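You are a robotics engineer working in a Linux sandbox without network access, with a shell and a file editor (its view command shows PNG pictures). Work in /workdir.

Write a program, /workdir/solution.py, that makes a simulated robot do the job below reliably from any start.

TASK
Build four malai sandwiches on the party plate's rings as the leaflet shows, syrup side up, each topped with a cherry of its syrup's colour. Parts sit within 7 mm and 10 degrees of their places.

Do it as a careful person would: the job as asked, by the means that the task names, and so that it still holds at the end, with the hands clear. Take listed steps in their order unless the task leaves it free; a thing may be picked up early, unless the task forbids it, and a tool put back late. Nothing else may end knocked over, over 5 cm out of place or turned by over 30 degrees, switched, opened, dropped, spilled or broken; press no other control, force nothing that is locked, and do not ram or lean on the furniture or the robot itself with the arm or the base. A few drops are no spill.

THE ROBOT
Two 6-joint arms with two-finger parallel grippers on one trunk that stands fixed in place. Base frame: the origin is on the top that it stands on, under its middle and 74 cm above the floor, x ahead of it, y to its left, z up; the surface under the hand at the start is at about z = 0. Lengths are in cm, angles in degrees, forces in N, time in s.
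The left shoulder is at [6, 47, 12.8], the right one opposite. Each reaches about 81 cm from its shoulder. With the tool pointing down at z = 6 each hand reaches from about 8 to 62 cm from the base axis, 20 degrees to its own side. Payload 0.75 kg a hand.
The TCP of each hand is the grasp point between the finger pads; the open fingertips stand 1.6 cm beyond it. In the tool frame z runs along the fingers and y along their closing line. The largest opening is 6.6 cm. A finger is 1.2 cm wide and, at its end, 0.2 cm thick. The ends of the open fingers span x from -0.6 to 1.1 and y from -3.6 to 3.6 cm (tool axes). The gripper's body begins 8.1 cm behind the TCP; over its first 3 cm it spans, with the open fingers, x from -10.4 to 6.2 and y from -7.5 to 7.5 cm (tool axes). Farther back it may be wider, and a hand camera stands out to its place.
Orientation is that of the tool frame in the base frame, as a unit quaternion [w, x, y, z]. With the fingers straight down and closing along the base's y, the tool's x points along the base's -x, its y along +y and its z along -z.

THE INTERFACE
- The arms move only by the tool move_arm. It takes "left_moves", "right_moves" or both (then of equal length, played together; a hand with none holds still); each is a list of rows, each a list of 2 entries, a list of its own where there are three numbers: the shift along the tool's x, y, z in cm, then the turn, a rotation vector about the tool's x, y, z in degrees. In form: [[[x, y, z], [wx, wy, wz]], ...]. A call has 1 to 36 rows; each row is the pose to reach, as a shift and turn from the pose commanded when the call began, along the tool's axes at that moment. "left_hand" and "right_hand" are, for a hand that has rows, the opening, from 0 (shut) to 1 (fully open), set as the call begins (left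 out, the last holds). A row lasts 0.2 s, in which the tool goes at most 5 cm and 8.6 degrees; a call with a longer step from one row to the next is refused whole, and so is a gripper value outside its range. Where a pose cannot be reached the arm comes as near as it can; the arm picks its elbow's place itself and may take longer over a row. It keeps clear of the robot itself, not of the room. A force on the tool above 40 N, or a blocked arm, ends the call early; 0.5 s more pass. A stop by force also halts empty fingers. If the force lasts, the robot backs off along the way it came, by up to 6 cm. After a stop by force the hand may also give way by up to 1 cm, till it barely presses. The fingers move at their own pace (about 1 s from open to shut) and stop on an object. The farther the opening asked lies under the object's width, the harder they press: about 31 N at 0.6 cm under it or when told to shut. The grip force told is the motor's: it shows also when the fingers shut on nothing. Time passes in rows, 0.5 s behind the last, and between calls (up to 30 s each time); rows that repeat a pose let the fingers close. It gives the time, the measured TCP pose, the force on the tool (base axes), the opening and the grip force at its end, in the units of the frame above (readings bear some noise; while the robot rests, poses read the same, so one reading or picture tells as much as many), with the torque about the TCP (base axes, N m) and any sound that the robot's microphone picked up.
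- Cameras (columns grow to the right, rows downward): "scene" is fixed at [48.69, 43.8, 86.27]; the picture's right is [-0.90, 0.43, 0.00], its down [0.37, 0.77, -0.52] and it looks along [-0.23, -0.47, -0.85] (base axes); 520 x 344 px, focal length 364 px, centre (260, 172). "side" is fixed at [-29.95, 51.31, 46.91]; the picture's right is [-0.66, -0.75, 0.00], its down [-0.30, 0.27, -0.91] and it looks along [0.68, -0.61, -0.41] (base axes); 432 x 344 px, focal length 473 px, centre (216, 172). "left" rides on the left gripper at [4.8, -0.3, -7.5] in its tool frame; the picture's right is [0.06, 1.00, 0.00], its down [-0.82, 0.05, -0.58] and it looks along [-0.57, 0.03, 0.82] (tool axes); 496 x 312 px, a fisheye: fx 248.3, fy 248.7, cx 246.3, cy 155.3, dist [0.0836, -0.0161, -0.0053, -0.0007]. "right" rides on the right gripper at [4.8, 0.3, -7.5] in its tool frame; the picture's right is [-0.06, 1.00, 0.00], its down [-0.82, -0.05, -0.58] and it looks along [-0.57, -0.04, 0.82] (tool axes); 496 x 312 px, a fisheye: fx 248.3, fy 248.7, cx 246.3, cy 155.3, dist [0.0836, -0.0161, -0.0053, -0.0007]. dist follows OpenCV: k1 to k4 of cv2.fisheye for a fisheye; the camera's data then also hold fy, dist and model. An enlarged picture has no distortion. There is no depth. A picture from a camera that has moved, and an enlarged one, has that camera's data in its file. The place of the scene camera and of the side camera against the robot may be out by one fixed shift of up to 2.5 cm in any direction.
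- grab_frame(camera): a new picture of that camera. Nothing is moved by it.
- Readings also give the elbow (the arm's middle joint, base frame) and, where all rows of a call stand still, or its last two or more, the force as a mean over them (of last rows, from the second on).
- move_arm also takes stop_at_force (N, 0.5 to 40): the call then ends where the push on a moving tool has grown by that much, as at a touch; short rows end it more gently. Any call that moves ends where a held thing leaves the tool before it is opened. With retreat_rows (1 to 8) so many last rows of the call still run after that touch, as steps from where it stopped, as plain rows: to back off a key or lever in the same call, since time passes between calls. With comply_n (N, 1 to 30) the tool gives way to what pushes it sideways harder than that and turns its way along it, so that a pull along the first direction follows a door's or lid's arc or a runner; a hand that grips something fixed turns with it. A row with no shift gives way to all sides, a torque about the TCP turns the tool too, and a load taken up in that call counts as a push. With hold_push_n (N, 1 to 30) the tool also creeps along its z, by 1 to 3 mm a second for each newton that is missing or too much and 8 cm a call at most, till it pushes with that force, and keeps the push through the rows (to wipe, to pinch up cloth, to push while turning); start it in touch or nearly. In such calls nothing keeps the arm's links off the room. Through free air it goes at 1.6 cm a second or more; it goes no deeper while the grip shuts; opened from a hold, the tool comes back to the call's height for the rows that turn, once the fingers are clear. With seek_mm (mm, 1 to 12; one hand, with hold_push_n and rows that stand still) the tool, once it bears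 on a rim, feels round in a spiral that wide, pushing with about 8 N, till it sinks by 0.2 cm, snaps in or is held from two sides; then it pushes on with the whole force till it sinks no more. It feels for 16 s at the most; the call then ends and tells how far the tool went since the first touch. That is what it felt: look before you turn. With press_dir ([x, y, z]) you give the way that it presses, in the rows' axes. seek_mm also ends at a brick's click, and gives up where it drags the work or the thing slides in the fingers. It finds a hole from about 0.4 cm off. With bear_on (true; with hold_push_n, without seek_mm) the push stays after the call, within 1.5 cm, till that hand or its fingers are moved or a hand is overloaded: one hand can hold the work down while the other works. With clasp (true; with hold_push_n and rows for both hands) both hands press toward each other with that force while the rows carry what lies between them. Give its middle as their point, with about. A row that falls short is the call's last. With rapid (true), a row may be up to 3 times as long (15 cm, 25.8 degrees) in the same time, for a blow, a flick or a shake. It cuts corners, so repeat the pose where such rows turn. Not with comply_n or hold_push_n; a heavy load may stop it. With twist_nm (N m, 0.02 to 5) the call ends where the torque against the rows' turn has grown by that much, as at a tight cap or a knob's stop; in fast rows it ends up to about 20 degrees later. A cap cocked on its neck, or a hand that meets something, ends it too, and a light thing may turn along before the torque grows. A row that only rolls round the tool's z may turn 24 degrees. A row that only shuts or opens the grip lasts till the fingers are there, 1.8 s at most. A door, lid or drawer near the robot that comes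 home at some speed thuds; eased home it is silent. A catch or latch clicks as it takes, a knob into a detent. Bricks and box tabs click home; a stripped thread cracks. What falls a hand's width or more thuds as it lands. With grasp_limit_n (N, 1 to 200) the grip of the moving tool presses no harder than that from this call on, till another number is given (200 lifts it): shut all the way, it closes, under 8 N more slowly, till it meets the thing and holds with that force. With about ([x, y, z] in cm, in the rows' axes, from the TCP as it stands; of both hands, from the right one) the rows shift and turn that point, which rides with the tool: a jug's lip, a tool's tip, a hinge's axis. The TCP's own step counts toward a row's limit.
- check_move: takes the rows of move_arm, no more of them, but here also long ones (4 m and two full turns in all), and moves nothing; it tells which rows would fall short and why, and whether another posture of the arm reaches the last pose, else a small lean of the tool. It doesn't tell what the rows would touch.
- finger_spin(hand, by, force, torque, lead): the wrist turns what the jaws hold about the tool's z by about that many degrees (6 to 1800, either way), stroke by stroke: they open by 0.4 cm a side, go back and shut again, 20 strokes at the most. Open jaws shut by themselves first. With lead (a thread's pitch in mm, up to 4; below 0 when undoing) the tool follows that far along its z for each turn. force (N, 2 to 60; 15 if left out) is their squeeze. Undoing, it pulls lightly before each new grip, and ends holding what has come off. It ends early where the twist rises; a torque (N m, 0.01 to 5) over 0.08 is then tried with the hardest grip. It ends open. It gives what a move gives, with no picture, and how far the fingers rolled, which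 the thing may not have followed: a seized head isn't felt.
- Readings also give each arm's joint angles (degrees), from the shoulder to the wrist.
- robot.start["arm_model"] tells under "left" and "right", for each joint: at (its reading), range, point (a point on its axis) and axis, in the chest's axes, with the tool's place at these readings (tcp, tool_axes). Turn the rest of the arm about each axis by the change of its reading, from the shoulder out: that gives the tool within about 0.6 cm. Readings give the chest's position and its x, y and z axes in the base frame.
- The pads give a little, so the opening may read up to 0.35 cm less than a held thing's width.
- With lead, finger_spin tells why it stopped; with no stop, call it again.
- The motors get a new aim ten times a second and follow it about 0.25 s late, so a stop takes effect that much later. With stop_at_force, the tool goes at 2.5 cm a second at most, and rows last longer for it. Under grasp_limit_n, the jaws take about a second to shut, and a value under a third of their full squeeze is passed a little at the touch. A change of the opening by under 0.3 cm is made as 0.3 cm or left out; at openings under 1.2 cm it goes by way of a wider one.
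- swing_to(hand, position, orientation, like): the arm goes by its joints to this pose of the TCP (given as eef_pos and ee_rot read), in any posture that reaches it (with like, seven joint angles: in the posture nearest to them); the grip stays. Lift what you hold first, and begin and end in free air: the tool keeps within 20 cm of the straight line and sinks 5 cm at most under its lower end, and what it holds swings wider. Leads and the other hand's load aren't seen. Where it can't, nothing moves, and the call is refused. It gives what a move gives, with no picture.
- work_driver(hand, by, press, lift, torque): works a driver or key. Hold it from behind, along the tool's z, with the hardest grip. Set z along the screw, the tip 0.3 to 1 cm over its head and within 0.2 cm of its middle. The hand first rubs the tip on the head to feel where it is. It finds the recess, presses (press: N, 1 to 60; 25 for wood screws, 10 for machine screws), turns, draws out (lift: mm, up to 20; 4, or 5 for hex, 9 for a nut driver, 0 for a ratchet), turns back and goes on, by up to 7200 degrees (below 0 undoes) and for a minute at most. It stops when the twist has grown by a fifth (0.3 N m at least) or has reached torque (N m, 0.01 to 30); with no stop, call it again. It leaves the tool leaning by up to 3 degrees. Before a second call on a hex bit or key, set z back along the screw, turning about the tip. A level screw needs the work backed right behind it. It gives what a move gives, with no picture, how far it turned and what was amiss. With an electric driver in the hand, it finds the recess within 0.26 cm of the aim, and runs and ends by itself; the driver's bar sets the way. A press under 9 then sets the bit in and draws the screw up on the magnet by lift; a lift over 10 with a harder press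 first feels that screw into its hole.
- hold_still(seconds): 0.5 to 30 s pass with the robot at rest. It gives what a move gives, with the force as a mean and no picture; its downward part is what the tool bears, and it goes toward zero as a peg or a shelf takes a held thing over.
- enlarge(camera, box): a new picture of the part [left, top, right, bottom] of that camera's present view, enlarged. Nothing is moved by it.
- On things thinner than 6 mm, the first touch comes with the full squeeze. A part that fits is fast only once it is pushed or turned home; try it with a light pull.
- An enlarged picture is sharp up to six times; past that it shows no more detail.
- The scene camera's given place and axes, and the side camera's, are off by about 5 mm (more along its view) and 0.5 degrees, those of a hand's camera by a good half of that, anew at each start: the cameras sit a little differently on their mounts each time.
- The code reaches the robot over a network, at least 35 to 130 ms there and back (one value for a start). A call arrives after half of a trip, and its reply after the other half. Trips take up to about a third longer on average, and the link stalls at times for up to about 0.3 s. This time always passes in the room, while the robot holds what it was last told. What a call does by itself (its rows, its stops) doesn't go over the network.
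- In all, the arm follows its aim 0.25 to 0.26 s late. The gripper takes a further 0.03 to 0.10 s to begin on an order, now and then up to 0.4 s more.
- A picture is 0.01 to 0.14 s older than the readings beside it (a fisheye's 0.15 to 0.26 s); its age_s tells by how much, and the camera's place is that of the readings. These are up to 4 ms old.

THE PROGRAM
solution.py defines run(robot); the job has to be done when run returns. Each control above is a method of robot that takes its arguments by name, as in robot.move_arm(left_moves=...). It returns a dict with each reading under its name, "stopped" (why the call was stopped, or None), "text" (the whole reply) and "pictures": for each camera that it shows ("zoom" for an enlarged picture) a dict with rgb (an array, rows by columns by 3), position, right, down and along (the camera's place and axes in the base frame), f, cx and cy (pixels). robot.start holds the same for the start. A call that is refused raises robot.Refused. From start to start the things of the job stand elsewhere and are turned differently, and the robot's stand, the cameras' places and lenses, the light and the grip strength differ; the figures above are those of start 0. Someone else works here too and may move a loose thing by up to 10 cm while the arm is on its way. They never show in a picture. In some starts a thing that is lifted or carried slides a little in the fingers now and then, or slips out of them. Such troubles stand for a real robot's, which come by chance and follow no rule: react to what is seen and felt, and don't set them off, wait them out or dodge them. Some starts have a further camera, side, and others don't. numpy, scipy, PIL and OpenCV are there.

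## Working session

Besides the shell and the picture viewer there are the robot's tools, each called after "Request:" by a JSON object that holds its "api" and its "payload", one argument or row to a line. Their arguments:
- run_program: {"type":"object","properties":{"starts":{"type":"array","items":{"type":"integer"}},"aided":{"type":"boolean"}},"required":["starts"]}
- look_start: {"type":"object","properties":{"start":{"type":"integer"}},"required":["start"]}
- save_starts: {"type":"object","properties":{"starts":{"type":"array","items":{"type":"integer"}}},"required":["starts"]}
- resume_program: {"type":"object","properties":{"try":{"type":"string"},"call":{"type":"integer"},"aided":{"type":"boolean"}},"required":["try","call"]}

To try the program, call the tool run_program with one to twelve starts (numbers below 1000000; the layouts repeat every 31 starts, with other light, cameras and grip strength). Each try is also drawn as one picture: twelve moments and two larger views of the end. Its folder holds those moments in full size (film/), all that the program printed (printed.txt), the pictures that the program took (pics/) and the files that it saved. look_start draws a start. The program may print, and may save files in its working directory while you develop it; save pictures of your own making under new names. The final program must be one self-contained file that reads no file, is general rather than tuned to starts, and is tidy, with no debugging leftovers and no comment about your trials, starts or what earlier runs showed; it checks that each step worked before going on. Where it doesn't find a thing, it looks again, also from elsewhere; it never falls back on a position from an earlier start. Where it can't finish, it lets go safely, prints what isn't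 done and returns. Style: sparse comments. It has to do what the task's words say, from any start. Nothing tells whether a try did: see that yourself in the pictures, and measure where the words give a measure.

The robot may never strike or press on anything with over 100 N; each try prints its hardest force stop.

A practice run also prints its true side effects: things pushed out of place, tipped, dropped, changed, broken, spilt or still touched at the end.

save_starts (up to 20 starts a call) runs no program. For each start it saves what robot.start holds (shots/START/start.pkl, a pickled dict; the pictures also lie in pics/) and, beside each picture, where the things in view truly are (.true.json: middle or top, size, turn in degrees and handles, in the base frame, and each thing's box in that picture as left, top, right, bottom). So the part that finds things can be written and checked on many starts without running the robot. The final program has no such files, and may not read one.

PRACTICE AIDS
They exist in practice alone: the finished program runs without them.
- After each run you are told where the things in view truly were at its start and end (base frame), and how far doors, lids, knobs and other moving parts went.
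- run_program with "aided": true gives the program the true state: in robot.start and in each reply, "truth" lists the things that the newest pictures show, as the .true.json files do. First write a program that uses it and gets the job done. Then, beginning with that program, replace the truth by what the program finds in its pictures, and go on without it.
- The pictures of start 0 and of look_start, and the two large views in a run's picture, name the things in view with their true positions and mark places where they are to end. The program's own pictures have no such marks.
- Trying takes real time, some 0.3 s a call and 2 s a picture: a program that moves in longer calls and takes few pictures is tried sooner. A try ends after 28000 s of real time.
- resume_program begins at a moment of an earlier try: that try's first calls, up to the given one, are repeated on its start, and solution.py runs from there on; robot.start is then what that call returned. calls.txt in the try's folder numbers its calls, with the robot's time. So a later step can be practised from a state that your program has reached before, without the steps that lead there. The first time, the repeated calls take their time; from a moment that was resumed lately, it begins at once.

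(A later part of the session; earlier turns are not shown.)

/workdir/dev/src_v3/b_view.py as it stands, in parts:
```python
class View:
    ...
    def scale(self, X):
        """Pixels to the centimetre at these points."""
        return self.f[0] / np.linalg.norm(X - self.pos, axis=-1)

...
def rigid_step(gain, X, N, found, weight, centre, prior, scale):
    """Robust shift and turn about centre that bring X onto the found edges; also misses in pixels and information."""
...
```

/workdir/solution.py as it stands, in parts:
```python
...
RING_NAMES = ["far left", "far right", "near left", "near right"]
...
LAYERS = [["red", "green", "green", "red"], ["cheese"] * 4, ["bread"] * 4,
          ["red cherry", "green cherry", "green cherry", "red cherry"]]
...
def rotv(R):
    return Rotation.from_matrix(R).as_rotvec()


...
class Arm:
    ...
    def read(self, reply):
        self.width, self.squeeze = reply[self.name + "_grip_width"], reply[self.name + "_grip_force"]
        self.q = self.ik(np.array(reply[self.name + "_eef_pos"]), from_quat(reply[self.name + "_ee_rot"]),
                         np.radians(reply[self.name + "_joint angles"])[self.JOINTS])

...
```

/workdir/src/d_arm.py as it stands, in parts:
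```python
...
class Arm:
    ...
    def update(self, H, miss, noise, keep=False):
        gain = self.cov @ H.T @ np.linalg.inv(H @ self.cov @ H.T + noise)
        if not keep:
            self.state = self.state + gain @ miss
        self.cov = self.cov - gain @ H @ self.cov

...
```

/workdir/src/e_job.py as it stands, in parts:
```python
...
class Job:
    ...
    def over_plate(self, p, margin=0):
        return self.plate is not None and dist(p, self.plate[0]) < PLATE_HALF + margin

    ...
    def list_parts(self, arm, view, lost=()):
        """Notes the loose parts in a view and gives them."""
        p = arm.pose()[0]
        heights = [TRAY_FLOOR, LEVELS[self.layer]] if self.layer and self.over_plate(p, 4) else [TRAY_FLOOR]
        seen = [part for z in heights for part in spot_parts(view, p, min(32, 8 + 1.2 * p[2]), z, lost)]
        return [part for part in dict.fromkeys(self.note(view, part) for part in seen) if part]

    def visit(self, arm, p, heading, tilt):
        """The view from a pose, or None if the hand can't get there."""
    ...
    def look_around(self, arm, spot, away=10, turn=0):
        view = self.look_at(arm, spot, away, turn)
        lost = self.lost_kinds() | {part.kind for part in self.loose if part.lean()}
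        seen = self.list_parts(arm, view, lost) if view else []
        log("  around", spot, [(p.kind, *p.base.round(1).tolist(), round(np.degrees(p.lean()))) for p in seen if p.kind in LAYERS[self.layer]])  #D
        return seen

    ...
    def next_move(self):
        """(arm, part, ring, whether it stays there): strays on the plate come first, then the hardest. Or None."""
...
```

```bash
cd /workdir && sed -n 640,935p solution.py
```

```text
            if reply["stopped"] or any("short" in key for key in reply):
                self.q_sent, self.in_step = self.q, False
                raise Blocked(reply["stopped"] or "out of reach")

    def get_in_step(self):
        """Rows count from the commanded pose, which isn't told: this sets it to a known one. For free air only."""
        p, R, _ = self.fk(self.q_sent)
        x, y, z, w = Rotation.from_matrix(R).as_quat()
        like = np.insert(np.degrees(self.q), 2, 0).tolist()
        with suppress(self.robot.Refused):
            self.read(self.robot.swing_to(hand=self.name, position=p.tolist(), orientation=[w, x, y, z], like=like))
            self.in_step = True

    def go(self, p, heading, tilt, opening=None, pace=1.6, touch=False):
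        """Moves to a pose and gives what is left of the way. With touch, something may stop the hand short."""
        for _ in range(3):
            start, last, lead, aims = self.q, self.q, self.q_sent - self.q, []
            for q in self.path(p, heading, tilt, pace):
                lead, last = np.clip(lead + 30 * (q - last), *self.dead_band(q)), q
                aims.append(q + lead)
            self.follow(aims + aims[-1:], opening)
            left = p - self.pose()[0]
            if touch:
                return left
            driven = (np.abs(lead - self.dead_band(last)) < 0.001) & (np.abs(last - start) > 0.005)
            self.trim = np.clip(self.trim + 0.25 * driven * np.clip(last - self.q, -0.005, 0.005), -0.012, 0.012)
            if np.linalg.norm(left) < 0.7:
                return left
            self.get_in_step()
        raise Blocked("the hand does not arrive")

    def lower(self, p, heading, tilt):
        """Comes down slowly to a pose, and back up if it sinks past it. Gives how far above it the hand has stopped."""
        left = self.go(p, heading, tilt, pace=0.5, touch=True)
        if left[2] > 0.2:
            self.go(p + 0.5 * left, heading, tilt, touch=True)
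        return -left[2]

    def grip(self, opening):
        for _ in range(4):
            before = self.width
            self.follow([self.q_sent] * 2, opening)
            if abs(self.width - opening) < 0.25 or abs(self.width - before) < 0.06:
                break

    def pinch(self):
        """Shuts the fingers gently, and firms up a grip that has come out too light."""
        for limit in GRIP_LIMITS:
            self.limit = limit
            self.grip(0)
            if self.squeeze > FIRM_GRIP:
                break


TILTS = np.radians([-20, -12, -5, 3, 10, 15, 20, 25])
TURNS = np.radians(np.arange(-100, 101, 5))
# Where the left hand looks over its half of the table (x, y, z, heading, tilt); the right hand mirrors it.
SURVEY = [(34, 38, 20, 0, 0), (24, 38, 20, 0, -5), (18, 32, 18, -90, -15), (11, 26, 18, -85, -15),
          (24, 22, 22, 0, -5), (34, 22, 20, 0, 0)]


def opening_for(kind):
    return 2 * RADIUS[kind] + (1.3 if "cherry" in kind else 0.9)


def holds(arm, kind):
    return -1.3 < arm.width - 2 * RADIUS[kind] < 0.4


class Job:
    def __init__(self, robot):
        self.arms = [Arm(robot, "left"), Arm(robot, "right")]
        self.busy = None
        self.grasp = None
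        self.plate, self.plate_view = None, None
        self.layer, self.stacks = 0, [0] * 4
        self.tries = np.zeros((len(LAYERS), 4), int)
        self.loose, self.refuted = [], []
        # How far ahead the table is known to be free; the leaflet stands beyond.
        self.fence = np.inf

    # Seeing

    def place_of(self, ring, layer):
        centre, R = self.plate
        return centre + R @ [*RINGS[ring], LEVELS[layer]]

    def top_of(self, ring):
        """The surface on which a further part would lie."""
        return self.place_of(ring, min(self.stacks[ring], len(LAYERS) - 1))

    def over_plate(self, p, margin=0):
        return self.plate is not None and dist(p, self.plate[0]) < PLATE_HALF + margin

    def track_plate(self, arm, view):
        fit = self.plate and fit_plate(view, *self.plate, (12, 6, 3, 2))
        if not fit and (rough := spot_plate(view)):
            fit = fit_plate(view, *rough, (30, 20, 12, 6, 3, 2))
        if not fit:
            return
        centre, R, info = fit
        yaw = rotv(self.plate[1])[2] if self.plate else 0
        R = R @ rotm(UP * np.round((yaw - rotv(R)[2]) / (np.pi / 2)) * np.pi / 2)
        pos, axes = view.pos, view.R
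        arm.learn(centre, R, info)
        arm.aim_camera(view)
        turn = view.R @ axes.T
        if self.plate is None or dist(pos, centre) < 20 or dist(self.plate[0], centre) > 2.5:
            self.plate, self.plate_view = (view.pos + turn @ (centre - pos), turn @ R), view

    def is_bare(self, view, ring):
        """Whether a view shows the top part of a sandwich in its place, its far edge not covered by another."""
        layer = self.stacks[ring] - 1
        base, agreement = fit_part(view, LAYERS[layer][ring], self.place_of(ring, layer), stacked=True)
        return agreement > 0.75 and dist(base, self.place_of(ring, layer)) < 0.55

    def is_stacked(self, seen, view=None):
        """Whether a sighting must be one of the parts already in place."""
        for ring, n in enumerate(self.stacks):
            away, depth = dist(seen.base, self.top_of(ring)), self.top_of(ring)[2] - seen.base[2]
            if "cherry" in seen.kind:
                own = n == len(LAYERS) and away < 1.5 and seen.kind == LAYERS[-1][ring]
                if own or (away < 2.7 and depth > 1.5):
                    return True
            elif n and away < 3.2 and (depth > 0.45 or (away < 1.5 and view and self.is_bare(view, ring))):
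                return True
        return False

    def note(self, view, seen):
        """Enters a sighting in the list of loose parts and gives the entry."""
        if seen.base[0] > self.fence or (seen.base[2] > 1.9 + seen.doubt and not self.over_plate(seen.base)):
            return None
        if max(self.stacks) and self.over_plate(seen.base, 2 * seen.doubt - 1):
            # Among the sandwiches only a part of the present layer can be loose, and only a near view tells.
            kinds = LAYERS[self.layer]
            if {seen.kind, kinds[0]} == PALE:
                seen.kind, seen.base = kinds[0], fit_part(view, kinds[0], seen.base, slack=(4, 4, 4))[0]
            if seen.kind not in kinds or np.linalg.norm(seen.base - view.pos) > 23 or self.is_stacked(seen, view):
                return None
        for part in self.loose:
            if alike(part.kind, seen.kind) and dist(part.base, seen.base) < 2.4:
                if seen.doubt < max(1.2 * part.doubt, 0.5) and (part.may_lean or not seen.lean()):
                    part.kind, part.base, part.doubt = seen.kind, seen.base, seen.doubt
                return part
        if sum(dist(seen.base, spot) < 2 for spot in self.refuted) > 1:
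            return None
        self.loose.append(seen)
        return seen

    def stack_under(self, part):
        """The top of the sandwich on which a part lies, or None."""
        tops = [self.top_of(ring) for ring, n in enumerate(self.stacks) if n]
        return next((top for top in tops if dist(part.base, top) < 2.5), None)

    def measure(self, view, part):
        """Fits a loose part anew. On a sandwich its height is known, and a cherry is too small to tell its own."""
        top = self.stack_under(part)
        if top is None and "cherry" not in part.kind:
            return fit_part(view, part.kind, part.base, part.axes, reach=0.9)
        return fit_part(view, part.kind, np.r_[part.base[:2], part.floor if top is None else top[2]], stacked=True)

    def see(self, arm):
        view = arm.look()
        self.track_plate(arm, view)
        return view

    def lost_kinds(self):
        wanted = [kind for kind, n in zip(LAYERS[self.layer], self.stacks) if n == self.layer]
        return {kind for kind in wanted if sum(part.kind == kind for part in self.loose) < wanted.count(kind)}

    def list_parts(self, arm, view, lost=()):
        """Notes the loose parts in a view and gives them."""
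        p = arm.pose()[0]
        heights = [TRAY_FLOOR, LEVELS[self.layer]] if self.layer and self.over_plate(p, 4) else [TRAY_FLOOR]
        seen = [part for z in heights for part in spot_parts(view, p, min(32, 8 + 1.2 * p[2]), z, lost)]
        return [part for part in dict.fromkeys(self.note(view, part) for part in seen) if part]

    def visit(self, arm, p, heading, tilt):
        """The view from a pose, or None if the hand can't get there."""
        self.take_turn(arm)
        try:
            self.travel(arm, p, heading, tilt, FULL_OPEN)
        except Blocked:
            return None
        return self.see(arm)

    def look_at(self, arm, point, away, turn=0):
        """The view of a point that far beyond the fingers, from the easiest pose."""
        heading = arm.bearing(point) + turn
        poses = [(point - tool_axes(heading, tilt) @ [-3.5, 0, away], heading, tilt) for tilt in TILTS]
        pose = min(poses, key=lambda pose: self.awkwardness(arm, *pose) + (pose[2] / 0.3) ** 2)
        return self.visit(arm, *pose) if self.awkwardness(arm, *pose) < 8 else None

    def look_around(self, arm, spot, away=10, turn=0):
        view = self.look_at(arm, spot, away, turn)
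        lost = self.lost_kinds() | {part.kind for part in self.loose if part.lean()}
        seen = self.list_parts(arm, view, lost) if view else []
        return seen

    def locate(self, arm, ring, kind):
        """Where the part that was put on a ring lies, looked for from several sides; None if it isn't there."""
        small = "cherry" in kind
        for turn in (0, 0.7, -0.7):
            view = self.look_at(arm, 0.65 * self.top_of(ring) + 0.35 * self.plate[0], 12, turn)
            if view is not self.plate_view:
                continue
            for x, y in ((0, 0), (1.2, 0), (-1.2, 0), (0, 1.2), (0, -1.2), (1, 1), (1, -1), (-1, 1), (-1, -1)):
                base, agreement = fit_part(view, kind, self.top_of(ring) + [x, y, 0], self.plate[1], stacked=True)
                if agreement > (0.45 if small else 0.6) and alike(name_part(view, base, small), kind):
                    return base
        return None

    # Moving

    def take_turn(self, arm):
        """Clears the other arm out of the way. Any stop of that arm has reset this one's commanded pose too."""
        if self.busy not in (None, arm):
            self.park(self.busy)
            arm.in_step = False
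        self.busy = arm

    def park(self, arm):
        self.travel(arm, np.array([26, 34 * arm.side, 14.0]), -0.3 * arm.side, 0, FULL_OPEN)
        self.busy = None

    def rise(self, arm, z):
        p, R = arm.pose()
        if p[2] < z - 0.4:
            arm.go(np.r_[p[:2], z], *attitude(R), pace=0.8)

    def travel(self, arm, p, heading, tilt, opening=None):
        self.rise(arm, 6.5 + 0.8 * max(self.stacks))
        if not arm.in_step:
            arm.get_in_step()
        arm.go(p, heading, tilt, opening)

    def carry_height(self, start, end):
        """A height for a part's underside that clears the rims and the stacks along the way."""
        top = 2.0
        for ring, n in enumerate(self.stacks):
            if min(dist(p, self.place_of(ring, 0)) for p in np.linspace(start, end, 20)) < 8:
                top = max(top, LEVELS[n])
        return max(top, start[2], end[2]) + 1.5

    # Planning

    def awkwardness(self, arm, p, heading, tilt):
        """The arm's strain in a pose, and how far the gripper's body reaches toward the leaflet."""
        nose = 10.4 * np.cos(tilt) - 8.1 * np.sin(tilt)
        front = p[0] + np.maximum(nose * np.cos(heading) + 3.5 * np.abs(np.sin(heading)), 7.5 * np.abs(np.sin(heading)))
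        return arm.strain(p, heading, tilt) + (np.maximum(front - self.fence - 2, 0) / 1.5) ** 2

    def costs(self, arm, base, above):
        """The cost of every tilt (rows) and heading (columns) for a grasp at this place and the way up from it."""
        heading, tilt = np.meshgrid(arm.bearing(base) + TURNS, TILTS)
        cost = np.maximum(*(self.awkwardness(arm, base + UP * (1.9 + z), heading, tilt) for z in (0, above)))
        return cost + 0.3 * ((tilt - 0.2) / 0.25) ** 2

    def stack_cost(self, part, headings):
        """How near the flaring fingers would come to the sandwiches beside a part."""
        cost, across = 0 * headings, np.c_[-np.sin(headings), np.cos(headings)]
        for ring, n in enumerate(self.stacks):
            to_stack = self.top_of(ring) - part.base
            if n and to_stack[2] > 0.3 and dist(self.top_of(ring), part.base) > 2.6:
                span = opening_for(part.kind) / 2 + 0.2 + 0.8 * to_stack[2]
                nearest = np.clip(across @ to_stack[:2], -span, span)[:, None] * across
                cost += 10 * np.maximum(3.9 - np.linalg.norm(to_stack[:2] - nearest, axis=1), 0) ** 2
        return cost

    def options(self, arm, part, target, extra=0):
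        """(cost, attitude at the part, attitude at the target), cheapest first.

        The fingers close along a level line of the part, and the two tilts bring it down level.
        """
        headings, put_headings = arm.bearing(part.base) + TURNS, arm.bearing(target) + TURNS
        take = self.costs(arm, part.base, 6) + (part.slope(headings + np.pi / 2) / 0.08) ** 2 + extra
        put = self.costs(arm, target, 3.5)
        askew = TILTS[:, None, None] - part.slope(headings)[:, None] - TILTS
        total = take[..., None] + put.min(1) + (askew / (0.01 + 0.2 * part.lean())) ** 2
        best, total = total.argmin(2), total.min(2) + dist(part.base, target) / 40 + 3 * part.failures
        order = np.unravel_index(np.argsort(total, axis=None)[:min(60, np.isfinite(total).sum())], total.shape)
        return [(total[i, j], (headings[j], TILTS[i]), (put_headings[put[best[i, j]].argmin()], TILTS[best[i, j]]))
                for i, j in zip(*order)]

    def cheapest(self, part, target):
        plans = [(found[0][0], arm) for arm in self.arms if (found := self.options(arm, part, target))]
        return min(plans, key=lambda plan: plan[0], default=(np.inf, None))

    def obstacle(self, target):
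        return next((part for part in self.loose if dist(part.base, target) < RADIUS[part.kind] + 3.4), None)

    def route(self, part, ring):
        """(cost, arm, first ring to go to). A part too far for one arm halts on another ring and is taken anew."""
        if part.kind != LAYERS[self.layer][ring]:
            return np.inf, None, ring
        routes = [(*self.cheapest(part, self.top_of(ring)), ring)]
```

```bash
cd /workdir && (python -m pyflakes solution.py || true); awk '{ if (length($0)>120) print NR": "length($0) }' solution.py | wc -l; awk '{ if (length($0)>130) print NR": "length($0) }' solution.py; python - <<'E'
import ast,re
s=open('solution.py').read()
t=ast.parse(s)
names=[n.name for n in ast.walk(t) if isinstance(n,(ast.FunctionDef,ast.ClassDef))]
for n in names:
    if len(re.findall(r'\b'+n+r'\b',s))<2: print('unused',n)
for n in t.body:
    if isinstance(n,ast.Assign):
        for x in ast.walk(n.targets[0]):
            if isinstance(x,ast.Name) and len(re.findall(r'\b'+x.id+r'\b',s))<2: print('unused const',x.id)
for f in ast.walk(t):
    if isinstance(f,ast.FunctionDef):
        st={x.id for x in ast.walk(f) if isinstance(x,ast.Name) and isinstance(x.ctx,ast.Store)}|{a.arg for a in f.args.args}
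        ld={x.id for x in ast.walk(f) if isinstance(x,ast.Name) and isinstance(x.ctx,ast.Load)}
        if st-ld-{'_','self'}: print(f.name, st-ld-{'_','self'})
at={x.attr for x in ast.walk(t) if isinstance(x,ast.Attribute) and isinstance(x.ctx,ast.Store)}
al={x.attr for x in ast.walk(t) if isinstance(x,ast.Attribute) and isinstance(x.ctx,ast.Load)}
print('attrs never read',at-al)
E
```

```text
13
628: 135
1146: 133
1206: 131
unused run
attrs never read set()
python3.13: No module named pyflakes
```

```bash
cd /workdir && cp -r src dev/src_v4 && grep -n "" src/*.py | awk -F: '{l=$0; sub(/^[^:]*:[^:]*:/,"",l); if (length(l)>120 && l !~ /#D$/) print}' ; grep -n -B3 -A6 "seen = self.list_parts(arm, view, lost)" src/e_job.py; grep -n "keep" src/d_arm.py; grep -n "\.go(" src/*.py
```

```text
src/b_view.py:137:        line = (red - (red[i, a] + red[i, b]) / 2) * (blue[i, a] & blue[i, b] & (red > np.maximum(red[i, a], red[i, b]) + 8))
src/b_view.py:146:        x, miss, info = rigid_step(view.scale(X), X, N, found, 1.0 * (strength > 12), centre, prior, max(0.8, reach / 4))
src/c_parts.py:68:    leans = [] if stacked or "cherry" in kind else [0.4 * np.array([np.cos(a), np.sin(a), 0]) for a in np.arange(5) * 0.4 * np.pi]
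src/d_arm.py:130:        hand, upper, fore = (np.linalg.norm(a - b) for a, b in ((self.p0, self.points[4]), self.points[1:3], self.points[[2, 4]]))
src/d_arm.py:147:        band = np.radians([[-0.2, -0.35 - 0.043 * r, -0.9, -0.12, -0.3, -0.3], [0.2, 0.95 - 0.024 * r, 0.15, 0.12, 0.3, 0.3]])
src/d_arm.py:185:            steps += list(np.linspace(last, q, 2 + int(max(np.linalg.norm(p - p0) / 4.5, np.linalg.norm(rotv(R0.T @ R)) / 0.135)))[1:])
src/e_job.py:449:            if view := self.visit(arm, np.array([x, y * arm.side, z], float), np.radians(heading * arm.side), np.radians(tilt)):
src/e_job.py:462:        for back, z, turn, tilt in ((9, 12, 0.6, 0.25), (10, 14, 0, 0), (8, 10, -0.5, 0.25), (6, 15, 0.3, 0.1), (10, 11, -0.3, 0.1)):
src/e_job.py:487:        self.fence = max([part.base[0] + 5 for part in self.loose if "cherry" not in part.kind] + [self.plate[0][0] + 14])
src/e_job.py:497:            spots = [np.array([x, y, 0.0]) for x in np.arange(8, self.fence - 3, step) for y in np.arange(-50, 46, step)]
src/e_job.py:504:                    if self.look_around(arm, spot, 11 if self.over_plate(spot, 2) else away) and (move := self.next_move()):
src/e_job.py:526:                self.loose = [part for part in self.loose if part.kind not in LAYERS[self.layer] or not self.over_plate(part.base)]
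src/e_job.py:537:                print(f"Not done: the {RING_NAMES[ring]} sandwich lacks", ", ".join(layer[ring] for layer in LAYERS[n:]))
140-    def look_around(self, arm, spot, away=10, turn=0):
141-        view = self.look_at(arm, spot, away, turn)
142-        lost = self.lost_kinds() | {part.kind for part in self.loose if part.lean()}
143:        seen = self.list_parts(arm, view, lost) if view else []
144-        log("  around", spot, [(p.kind, *p.base.round(1).tolist(), round(np.degrees(p.lean()))) for p in seen if p.kind in LAYERS[self.layer]])  #D
145-        return seen
146-
147-    def locate(self, arm, ring, kind):
148-        """Where the part that was put on a ring lies, looked for from several sides; None if it isn't there."""
149-        small = "cherry" in kind
97:        keep(self, view)  #D
105:            self.update(J[:2] @ np.eye(6, 10), -J[:2] @ self.state[:6], 0.4 ** 2 * np.eye(2), keep=True)
114:    def update(self, H, miss, noise, keep=False):
116:        if not keep:
155:        """Joint angles along an eased straight line that keeps its distance from the arm's own base."""
src/d_arm.py:233:        left = self.go(p, heading, tilt, pace=0.5, touch=True)
src/d_arm.py:235:            self.go(p + 0.5 * left, heading, tilt, touch=True)
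src/e_job.py:178:            arm.go(np.r_[p[:2], z], *attitude(R), pace=0.8)
src/e_job.py:184:        arm.go(p, heading, tilt, opening)
src/e_job.py:327:            arm.go(part.grasp_point(*take, HEIGHT[kind] + 1.2), *take, opening_for(kind), pace=1.0)
src/e_job.py:369:            arm.go(np.r_[self.top_of(ring)[:2], height] - R @ hold + aside, heading, tilt)
```

```bash
cd /workdir && python - <<'E'
def rep(f, a, b):
    s = open('src/'+f).read()
    assert s.count(a) == 1, (f, a, s.count(a))
    open('src/'+f, 'w').write(s.replace(a, b))

rep('b_view.py', """        line = (red - (red[i, a] + red[i, b]) / 2) * (blue[i, a] & blue[i, b] & (red > np.maximum(red[i, a], red[i, b]) + 8))
""", """        on_blue = blue[i, a] & blue[i, b] & (red > np.maximum(red[i, a], red[i, b]) + 8)
        line = (red - (red[i, a] + red[i, b]) / 2) * on_blue
""")
rep('b_view.py', """        x, miss, info = rigid_step(view.scale(X), X, N, found, 1.0 * (strength > 12), centre, prior, max(0.8, reach / 4))
""", """        weight = 1.0 * (strength > 12)
        x, miss, info = rigid_step(view.scale(X), X, N, found, weight, centre, prior, max(0.8, reach / 4))
""")
rep('c_parts.py', """    leans = [] if stacked or "cherry" in kind else [0.4 * np.array([np.cos(a), np.sin(a), 0]) for a in np.arange(5) * 0.4 * np.pi]
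""", """    ways = [] if stacked or "cherry" in kind else np.arange(5) * 0.4 * np.pi
    leans = [0.4 * np.array([np.cos(a), np.sin(a), 0]) for a in ways]
""")
rep('d_arm.py', """        hand, upper, fore = (np.linalg.norm(a - b) for a, b in ((self.p0, self.points[4]), self.points[1:3], self.points[[2, 4]]))
""", """        upper, fore, hand = np.linalg.norm(np.diff([*self.points[[1, 2, 4]], self.p0], axis=0), axis=1)
""")
rep('d_arm.py', """        band = np.radians([[-0.2, -0.35 - 0.043 * r, -0.9, -0.12, -0.3, -0.3], [0.2, 0.95 - 0.024 * r, 0.15, 0.12, 0.3, 0.3]])
""", """        band = np.radians([[-0.2, -0.35 - 0.043 * r, -0.9, -0.12, -0.3, -0.3],
                           [0.2, 0.95 - 0.024 * r, 0.15, 0.12, 0.3, 0.3]])
""")
rep('d_arm.py', """            steps += list(np.linspace(last, q, 2 + int(max(np.linalg.norm(p - p0) / 4.5, np.linalg.norm(rotv(R0.T @ R)) / 0.135)))[1:])
""", """            rows = max(np.linalg.norm(p - p0) / 4.5, np.linalg.norm(rotv(R0.T @ R)) / 0.135)
            steps += list(np.linspace(last, q, 2 + int(rows))[1:])
""")
rep('d_arm.py', """self.update(J[:2] @ np.eye(6, 10), -J[:2] @ self.state[:6], 0.4 ** 2 * np.eye(2), keep=True)""",
 """self.update(J[:2] @ np.eye(6, 10), np.zeros(2), 0.4 ** 2 * np.eye(2))""")
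rep('d_arm.py', "def update(self, H, miss, noise, keep=False):", "def update(self, H, miss, noise):")
rep('d_arm.py', """        if not keep:
            self.state = self.state + gain @ miss
""", """        self.state = self.state + gain @ miss
""")
rep('e_job.py', """            if view := self.visit(arm, np.array([x, y * arm.side, z], float), np.radians(heading * arm.side), np.radians(tilt)):
""", """            p = np.array([x, y * arm.side, z], float)
            if view := self.visit(arm, p, np.radians(heading * arm.side), np.radians(tilt)):
""")
rep('e_job.py', """in ((9, 12, 0.6, 0.25), (10, 14, 0, 0), (8, 10, -0.5, 0.25), (6, 15, 0.3, 0.1), (10, 11, -0.3, 0.1)):""", "in PLATE_VIEWS:")
rep('e_job.py', """          (24, 22, 22, 0, -5), (34, 22, 20, 0, 0)]
""", """          (24, 22, 22, 0, -5), (34, 22, 20, 0, 0)]
# Where a hand looks at the plate from: back from its centre, height, turn and tilt (radians).
PLATE_VIEWS = [(9, 12, 0.6, 0.25), (10, 14, 0, 0), (8, 10, -0.5, 0.25), (6, 15, 0.3, 0.1), (10, 11, -0.3, 0.1)]
""")
rep('e_job.py', """        self.fence = max([part.base[0] + 5 for part in self.loose if "cherry" not in part.kind] + [self.plate[0][0] + 14])
""", """        far_edges = [part.base[0] + 5 for part in self.loose if "cherry" not in part.kind]
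        self.fence = max(far_edges + [self.plate[0][0] + 14])
""")
rep('e_job.py', """            spots = [np.array([x, y, 0.0]) for x in np.arange(8, self.fence - 3, step) for y in np.arange(-50, 46, step)]
""", """            xs, ys = np.arange(8, self.fence - 3, step), np.arange(-50, 46, step)
            spots = [np.array([x, y, 0.0]) for x in xs for y in ys]
""")
rep('e_job.py', """                    if self.look_around(arm, spot, 11 if self.over_plate(spot, 2) else away) and (move := self.next_move()):
""", """                    seen = self.look_around(arm, spot, 11 if self.over_plate(spot, 2) else away)
                    if seen and (move := self.next_move()):
""")
rep('e_job.py', """                self.loose = [part for part in self.loose if part.kind not in LAYERS[self.layer] or not self.over_plate(part.base)]
""", """                self.loose = [part for part in self.loose
                              if part.kind not in LAYERS[self.layer] or not self.over_plate(part.base)]
""")
rep('e_job.py', """                print(f"Not done: the {RING_NAMES[ring]} sandwich lacks", ", ".join(layer[ring] for layer in LAYERS[n:]))
""", """                lacking = ", ".join(layer[ring] for layer in LAYERS[n:])
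                print(f"Not done: the {RING_NAMES[ring]} sandwich lacks {lacking}")
""")
s = open('src/e_job.py').read()
import re
a = s.index("        seen = self.list_parts(arm, view, lost) if view else []\n")
b = s.index("        return seen\n", a) + len("        return seen\n")
s = s[:a] + "        return self.list_parts(arm, view, lost) if view else []\n" + s[b:]
open('src/e_job.py','w').write(s)
E
dev/build.sh final; awk '{ if (length($0)>120) print NR": "length($0)": "$0 }' solution.py; diff <(cat dev/src_v4/*.py | grep -v '#D$') solution.py; grep -n "#" solution.py; python -c "import solution"
```

```text
1237 solution.py
208c208,209
<         line = (red - (red[i, a] + red[i, b]) / 2) * (blue[i, a] & blue[i, b] & (red > np.maximum(red[i, a], red[i, b]) + 8))
---
>         on_blue = blue[i, a] & blue[i, b] & (red > np.maximum(red[i, a], red[i, b]) + 8)
>         line = (red - (red[i, a] + red[i, b]) / 2) * on_blue
217c218,219
<         x, miss, info = rigid_step(view.scale(X), X, N, found, 1.0 * (strength > 12), centre, prior, max(0.8, reach / 4))
---
>         weight = 1.0 * (strength > 12)
>         x, miss, info = rigid_step(view.scale(X), X, N, found, weight, centre, prior, max(0.8, reach / 4))
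312c314,315
<     leans = [] if stacked or "cherry" in kind else [0.4 * np.array([np.cos(a), np.sin(a), 0]) for a in np.arange(5) * 0.4 * np.pi]
---
>     ways = [] if stacked or "cherry" in kind else np.arange(5) * 0.4 * np.pi
>     leans = [0.4 * np.array([np.cos(a), np.sin(a), 0]) for a in ways]
548c551
<             self.update(J[:2] @ np.eye(6, 10), -J[:2] @ self.state[:6], 0.4 ** 2 * np.eye(2), keep=True)
---
>             self.update(J[:2] @ np.eye(6, 10), np.zeros(2), 0.4 ** 2 * np.eye(2))
557c560
<     def update(self, H, miss, noise, keep=False):
---
>     def update(self, H, miss, noise):
559,560c562
<         if not keep:
<             self.state = self.state + gain @ miss
---
>         self.state = self.state + gain @ miss
573c575
<         hand, upper, fore = (np.linalg.norm(a - b) for a, b in ((self.p0, self.points[4]), self.points[1:3], self.points[[2, 4]]))
---
>         upper, fore, hand = np.linalg.norm(np.diff([*self.points[[1, 2, 4]], self.p0], axis=0), axis=1)
590c592,593
<         band = np.radians([[-0.2, -0.35 - 0.043 * r, -0.9, -0.12, -0.3, -0.3], [0.2, 0.95 - 0.024 * r, 0.15, 0.12, 0.3, 0.3]])
---
>         band = np.radians([[-0.2, -0.35 - 0.043 * r, -0.9, -0.12, -0.3, -0.3],
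>                            [0.2, 0.95 - 0.024 * r, 0.15, 0.12, 0.3, 0.3]])
628c631,632
<             steps += list(np.linspace(last, q, 2 + int(max(np.linalg.norm(p - p0) / 4.5, np.linalg.norm(rotv(R0.T @ R)) / 0.135)))[1:])
---
>             rows = max(np.linalg.norm(p - p0) / 4.5, np.linalg.norm(rotv(R0.T @ R)) / 0.135)
>             steps += list(np.linspace(last, q, 2 + int(rows))[1:])
698a703,704
> # Where a hand looks at the plate from: back from its centre, height, turn and tilt (radians).
> PLATE_VIEWS = [(9, 12, 0.6, 0.25), (10, 14, 0, 0), (8, 10, -0.5, 0.25), (6, 15, 0.3, 0.1), (10, 11, -0.3, 0.1)]
836,837c842
<         seen = self.list_parts(arm, view, lost) if view else []
<         return seen
---
>         return self.list_parts(arm, view, lost) if view else []
1133c1138,1139
<             if view := self.visit(arm, np.array([x, y * arm.side, z], float), np.radians(heading * arm.side), np.radians(tilt)):
---
>             p = np.array([x, y * arm.side, z], float)
>             if view := self.visit(arm, p, np.radians(heading * arm.side), np.radians(tilt)):
1146c1152
<         for back, z, turn, tilt in ((9, 12, 0.6, 0.25), (10, 14, 0, 0), (8, 10, -0.5, 0.25), (6, 15, 0.3, 0.1), (10, 11, -0.3, 0.1)):
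---
>         for back, z, turn, tilt in PLATE_VIEWS:
1170c1176,1177
<         self.fence = max([part.base[0] + 5 for part in self.loose if "cherry" not in part.kind] + [self.plate[0][0] + 14])
---
>         far_edges = [part.base[0] + 5 for part in self.loose if "cherry" not in part.kind]
>         self.fence = max(far_edges + [self.plate[0][0] + 14])
1178c1185,1186
<             spots = [np.array([x, y, 0.0]) for x in np.arange(8, self.fence - 3, step) for y in np.arange(-50, 46, step)]
---
>             xs, ys = np.arange(8, self.fence - 3, step), np.arange(-50, 46, step)
>             spots = [np.array([x, y, 0.0]) for x in xs for y in ys]
1185c1193,1194
<                     if self.look_around(arm, spot, 11 if self.over_plate(spot, 2) else away) and (move := self.next_move()):
---
>                     seen = self.look_around(arm, spot, 11 if self.over_plate(spot, 2) else away)
>                     if seen and (move := self.next_move()):
1206c1215,1216
<                 self.loose = [part for part in self.loose if part.kind not in LAYERS[self.layer] or not self.over_plate(part.base)]
---
>                 self.loose = [part for part in self.loose
>                               if part.kind not in LAYERS[self.layer] or not self.over_plate(part.base)]
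1217c1227,1228
<                 print(f"Not done: the {RING_NAMES[ring]} sandwich lacks", ", ".join(layer[ring] for layer in LAYERS[n:]))
---
>                 lacking = ", ".join(layer[ring] for layer in LAYERS[n:])
>                 print(f"Not done: the {RING_NAMES[ring]} sandwich lacks {lacking}")
11:# Parts, in cm: radius, height, and the (radius, height) profile of the outline that is fitted.
21:# The plate in its own frame; x points away from the robot.
27:# The leaflet's steps, ring by ring.
32:# The end of a finger in the tool frame.
34:# Force limits of the grip, in N: soft food dents from about 7 on.
266:    # Bread is a little warmer than the trays and brighter on top, but paler than cheese and syrup.
486:        # Filter state: six joint offsets, a height offset, and the plate's x, y and yaw.
700:# Where the left hand looks over its half of the table (x, y, z, heading, tilt); the right hand mirrors it.
703:# Where a hand looks at the plate from: back from its centre, height, turn and tilt (radians).
724:        # How far ahead the table is known to be free; the leaflet stands beyond.
727:    # Seeing
779:            # Among the sandwiches only a part of the present layer can be loose, and only a near view tells.
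857:    # Moving
889:    # Planning
974:    # Picking and placing
1034:            # Fingers that stall early have met the floor; fingers that shut have passed over the part.
1058:            # Where too little of the plate shows from over the ring, it is measured from farther back.
1069:        # Fingertips that touch the layer below drag it as they open, and a part that has slid may hang askew.
1134:    # The whole job
```

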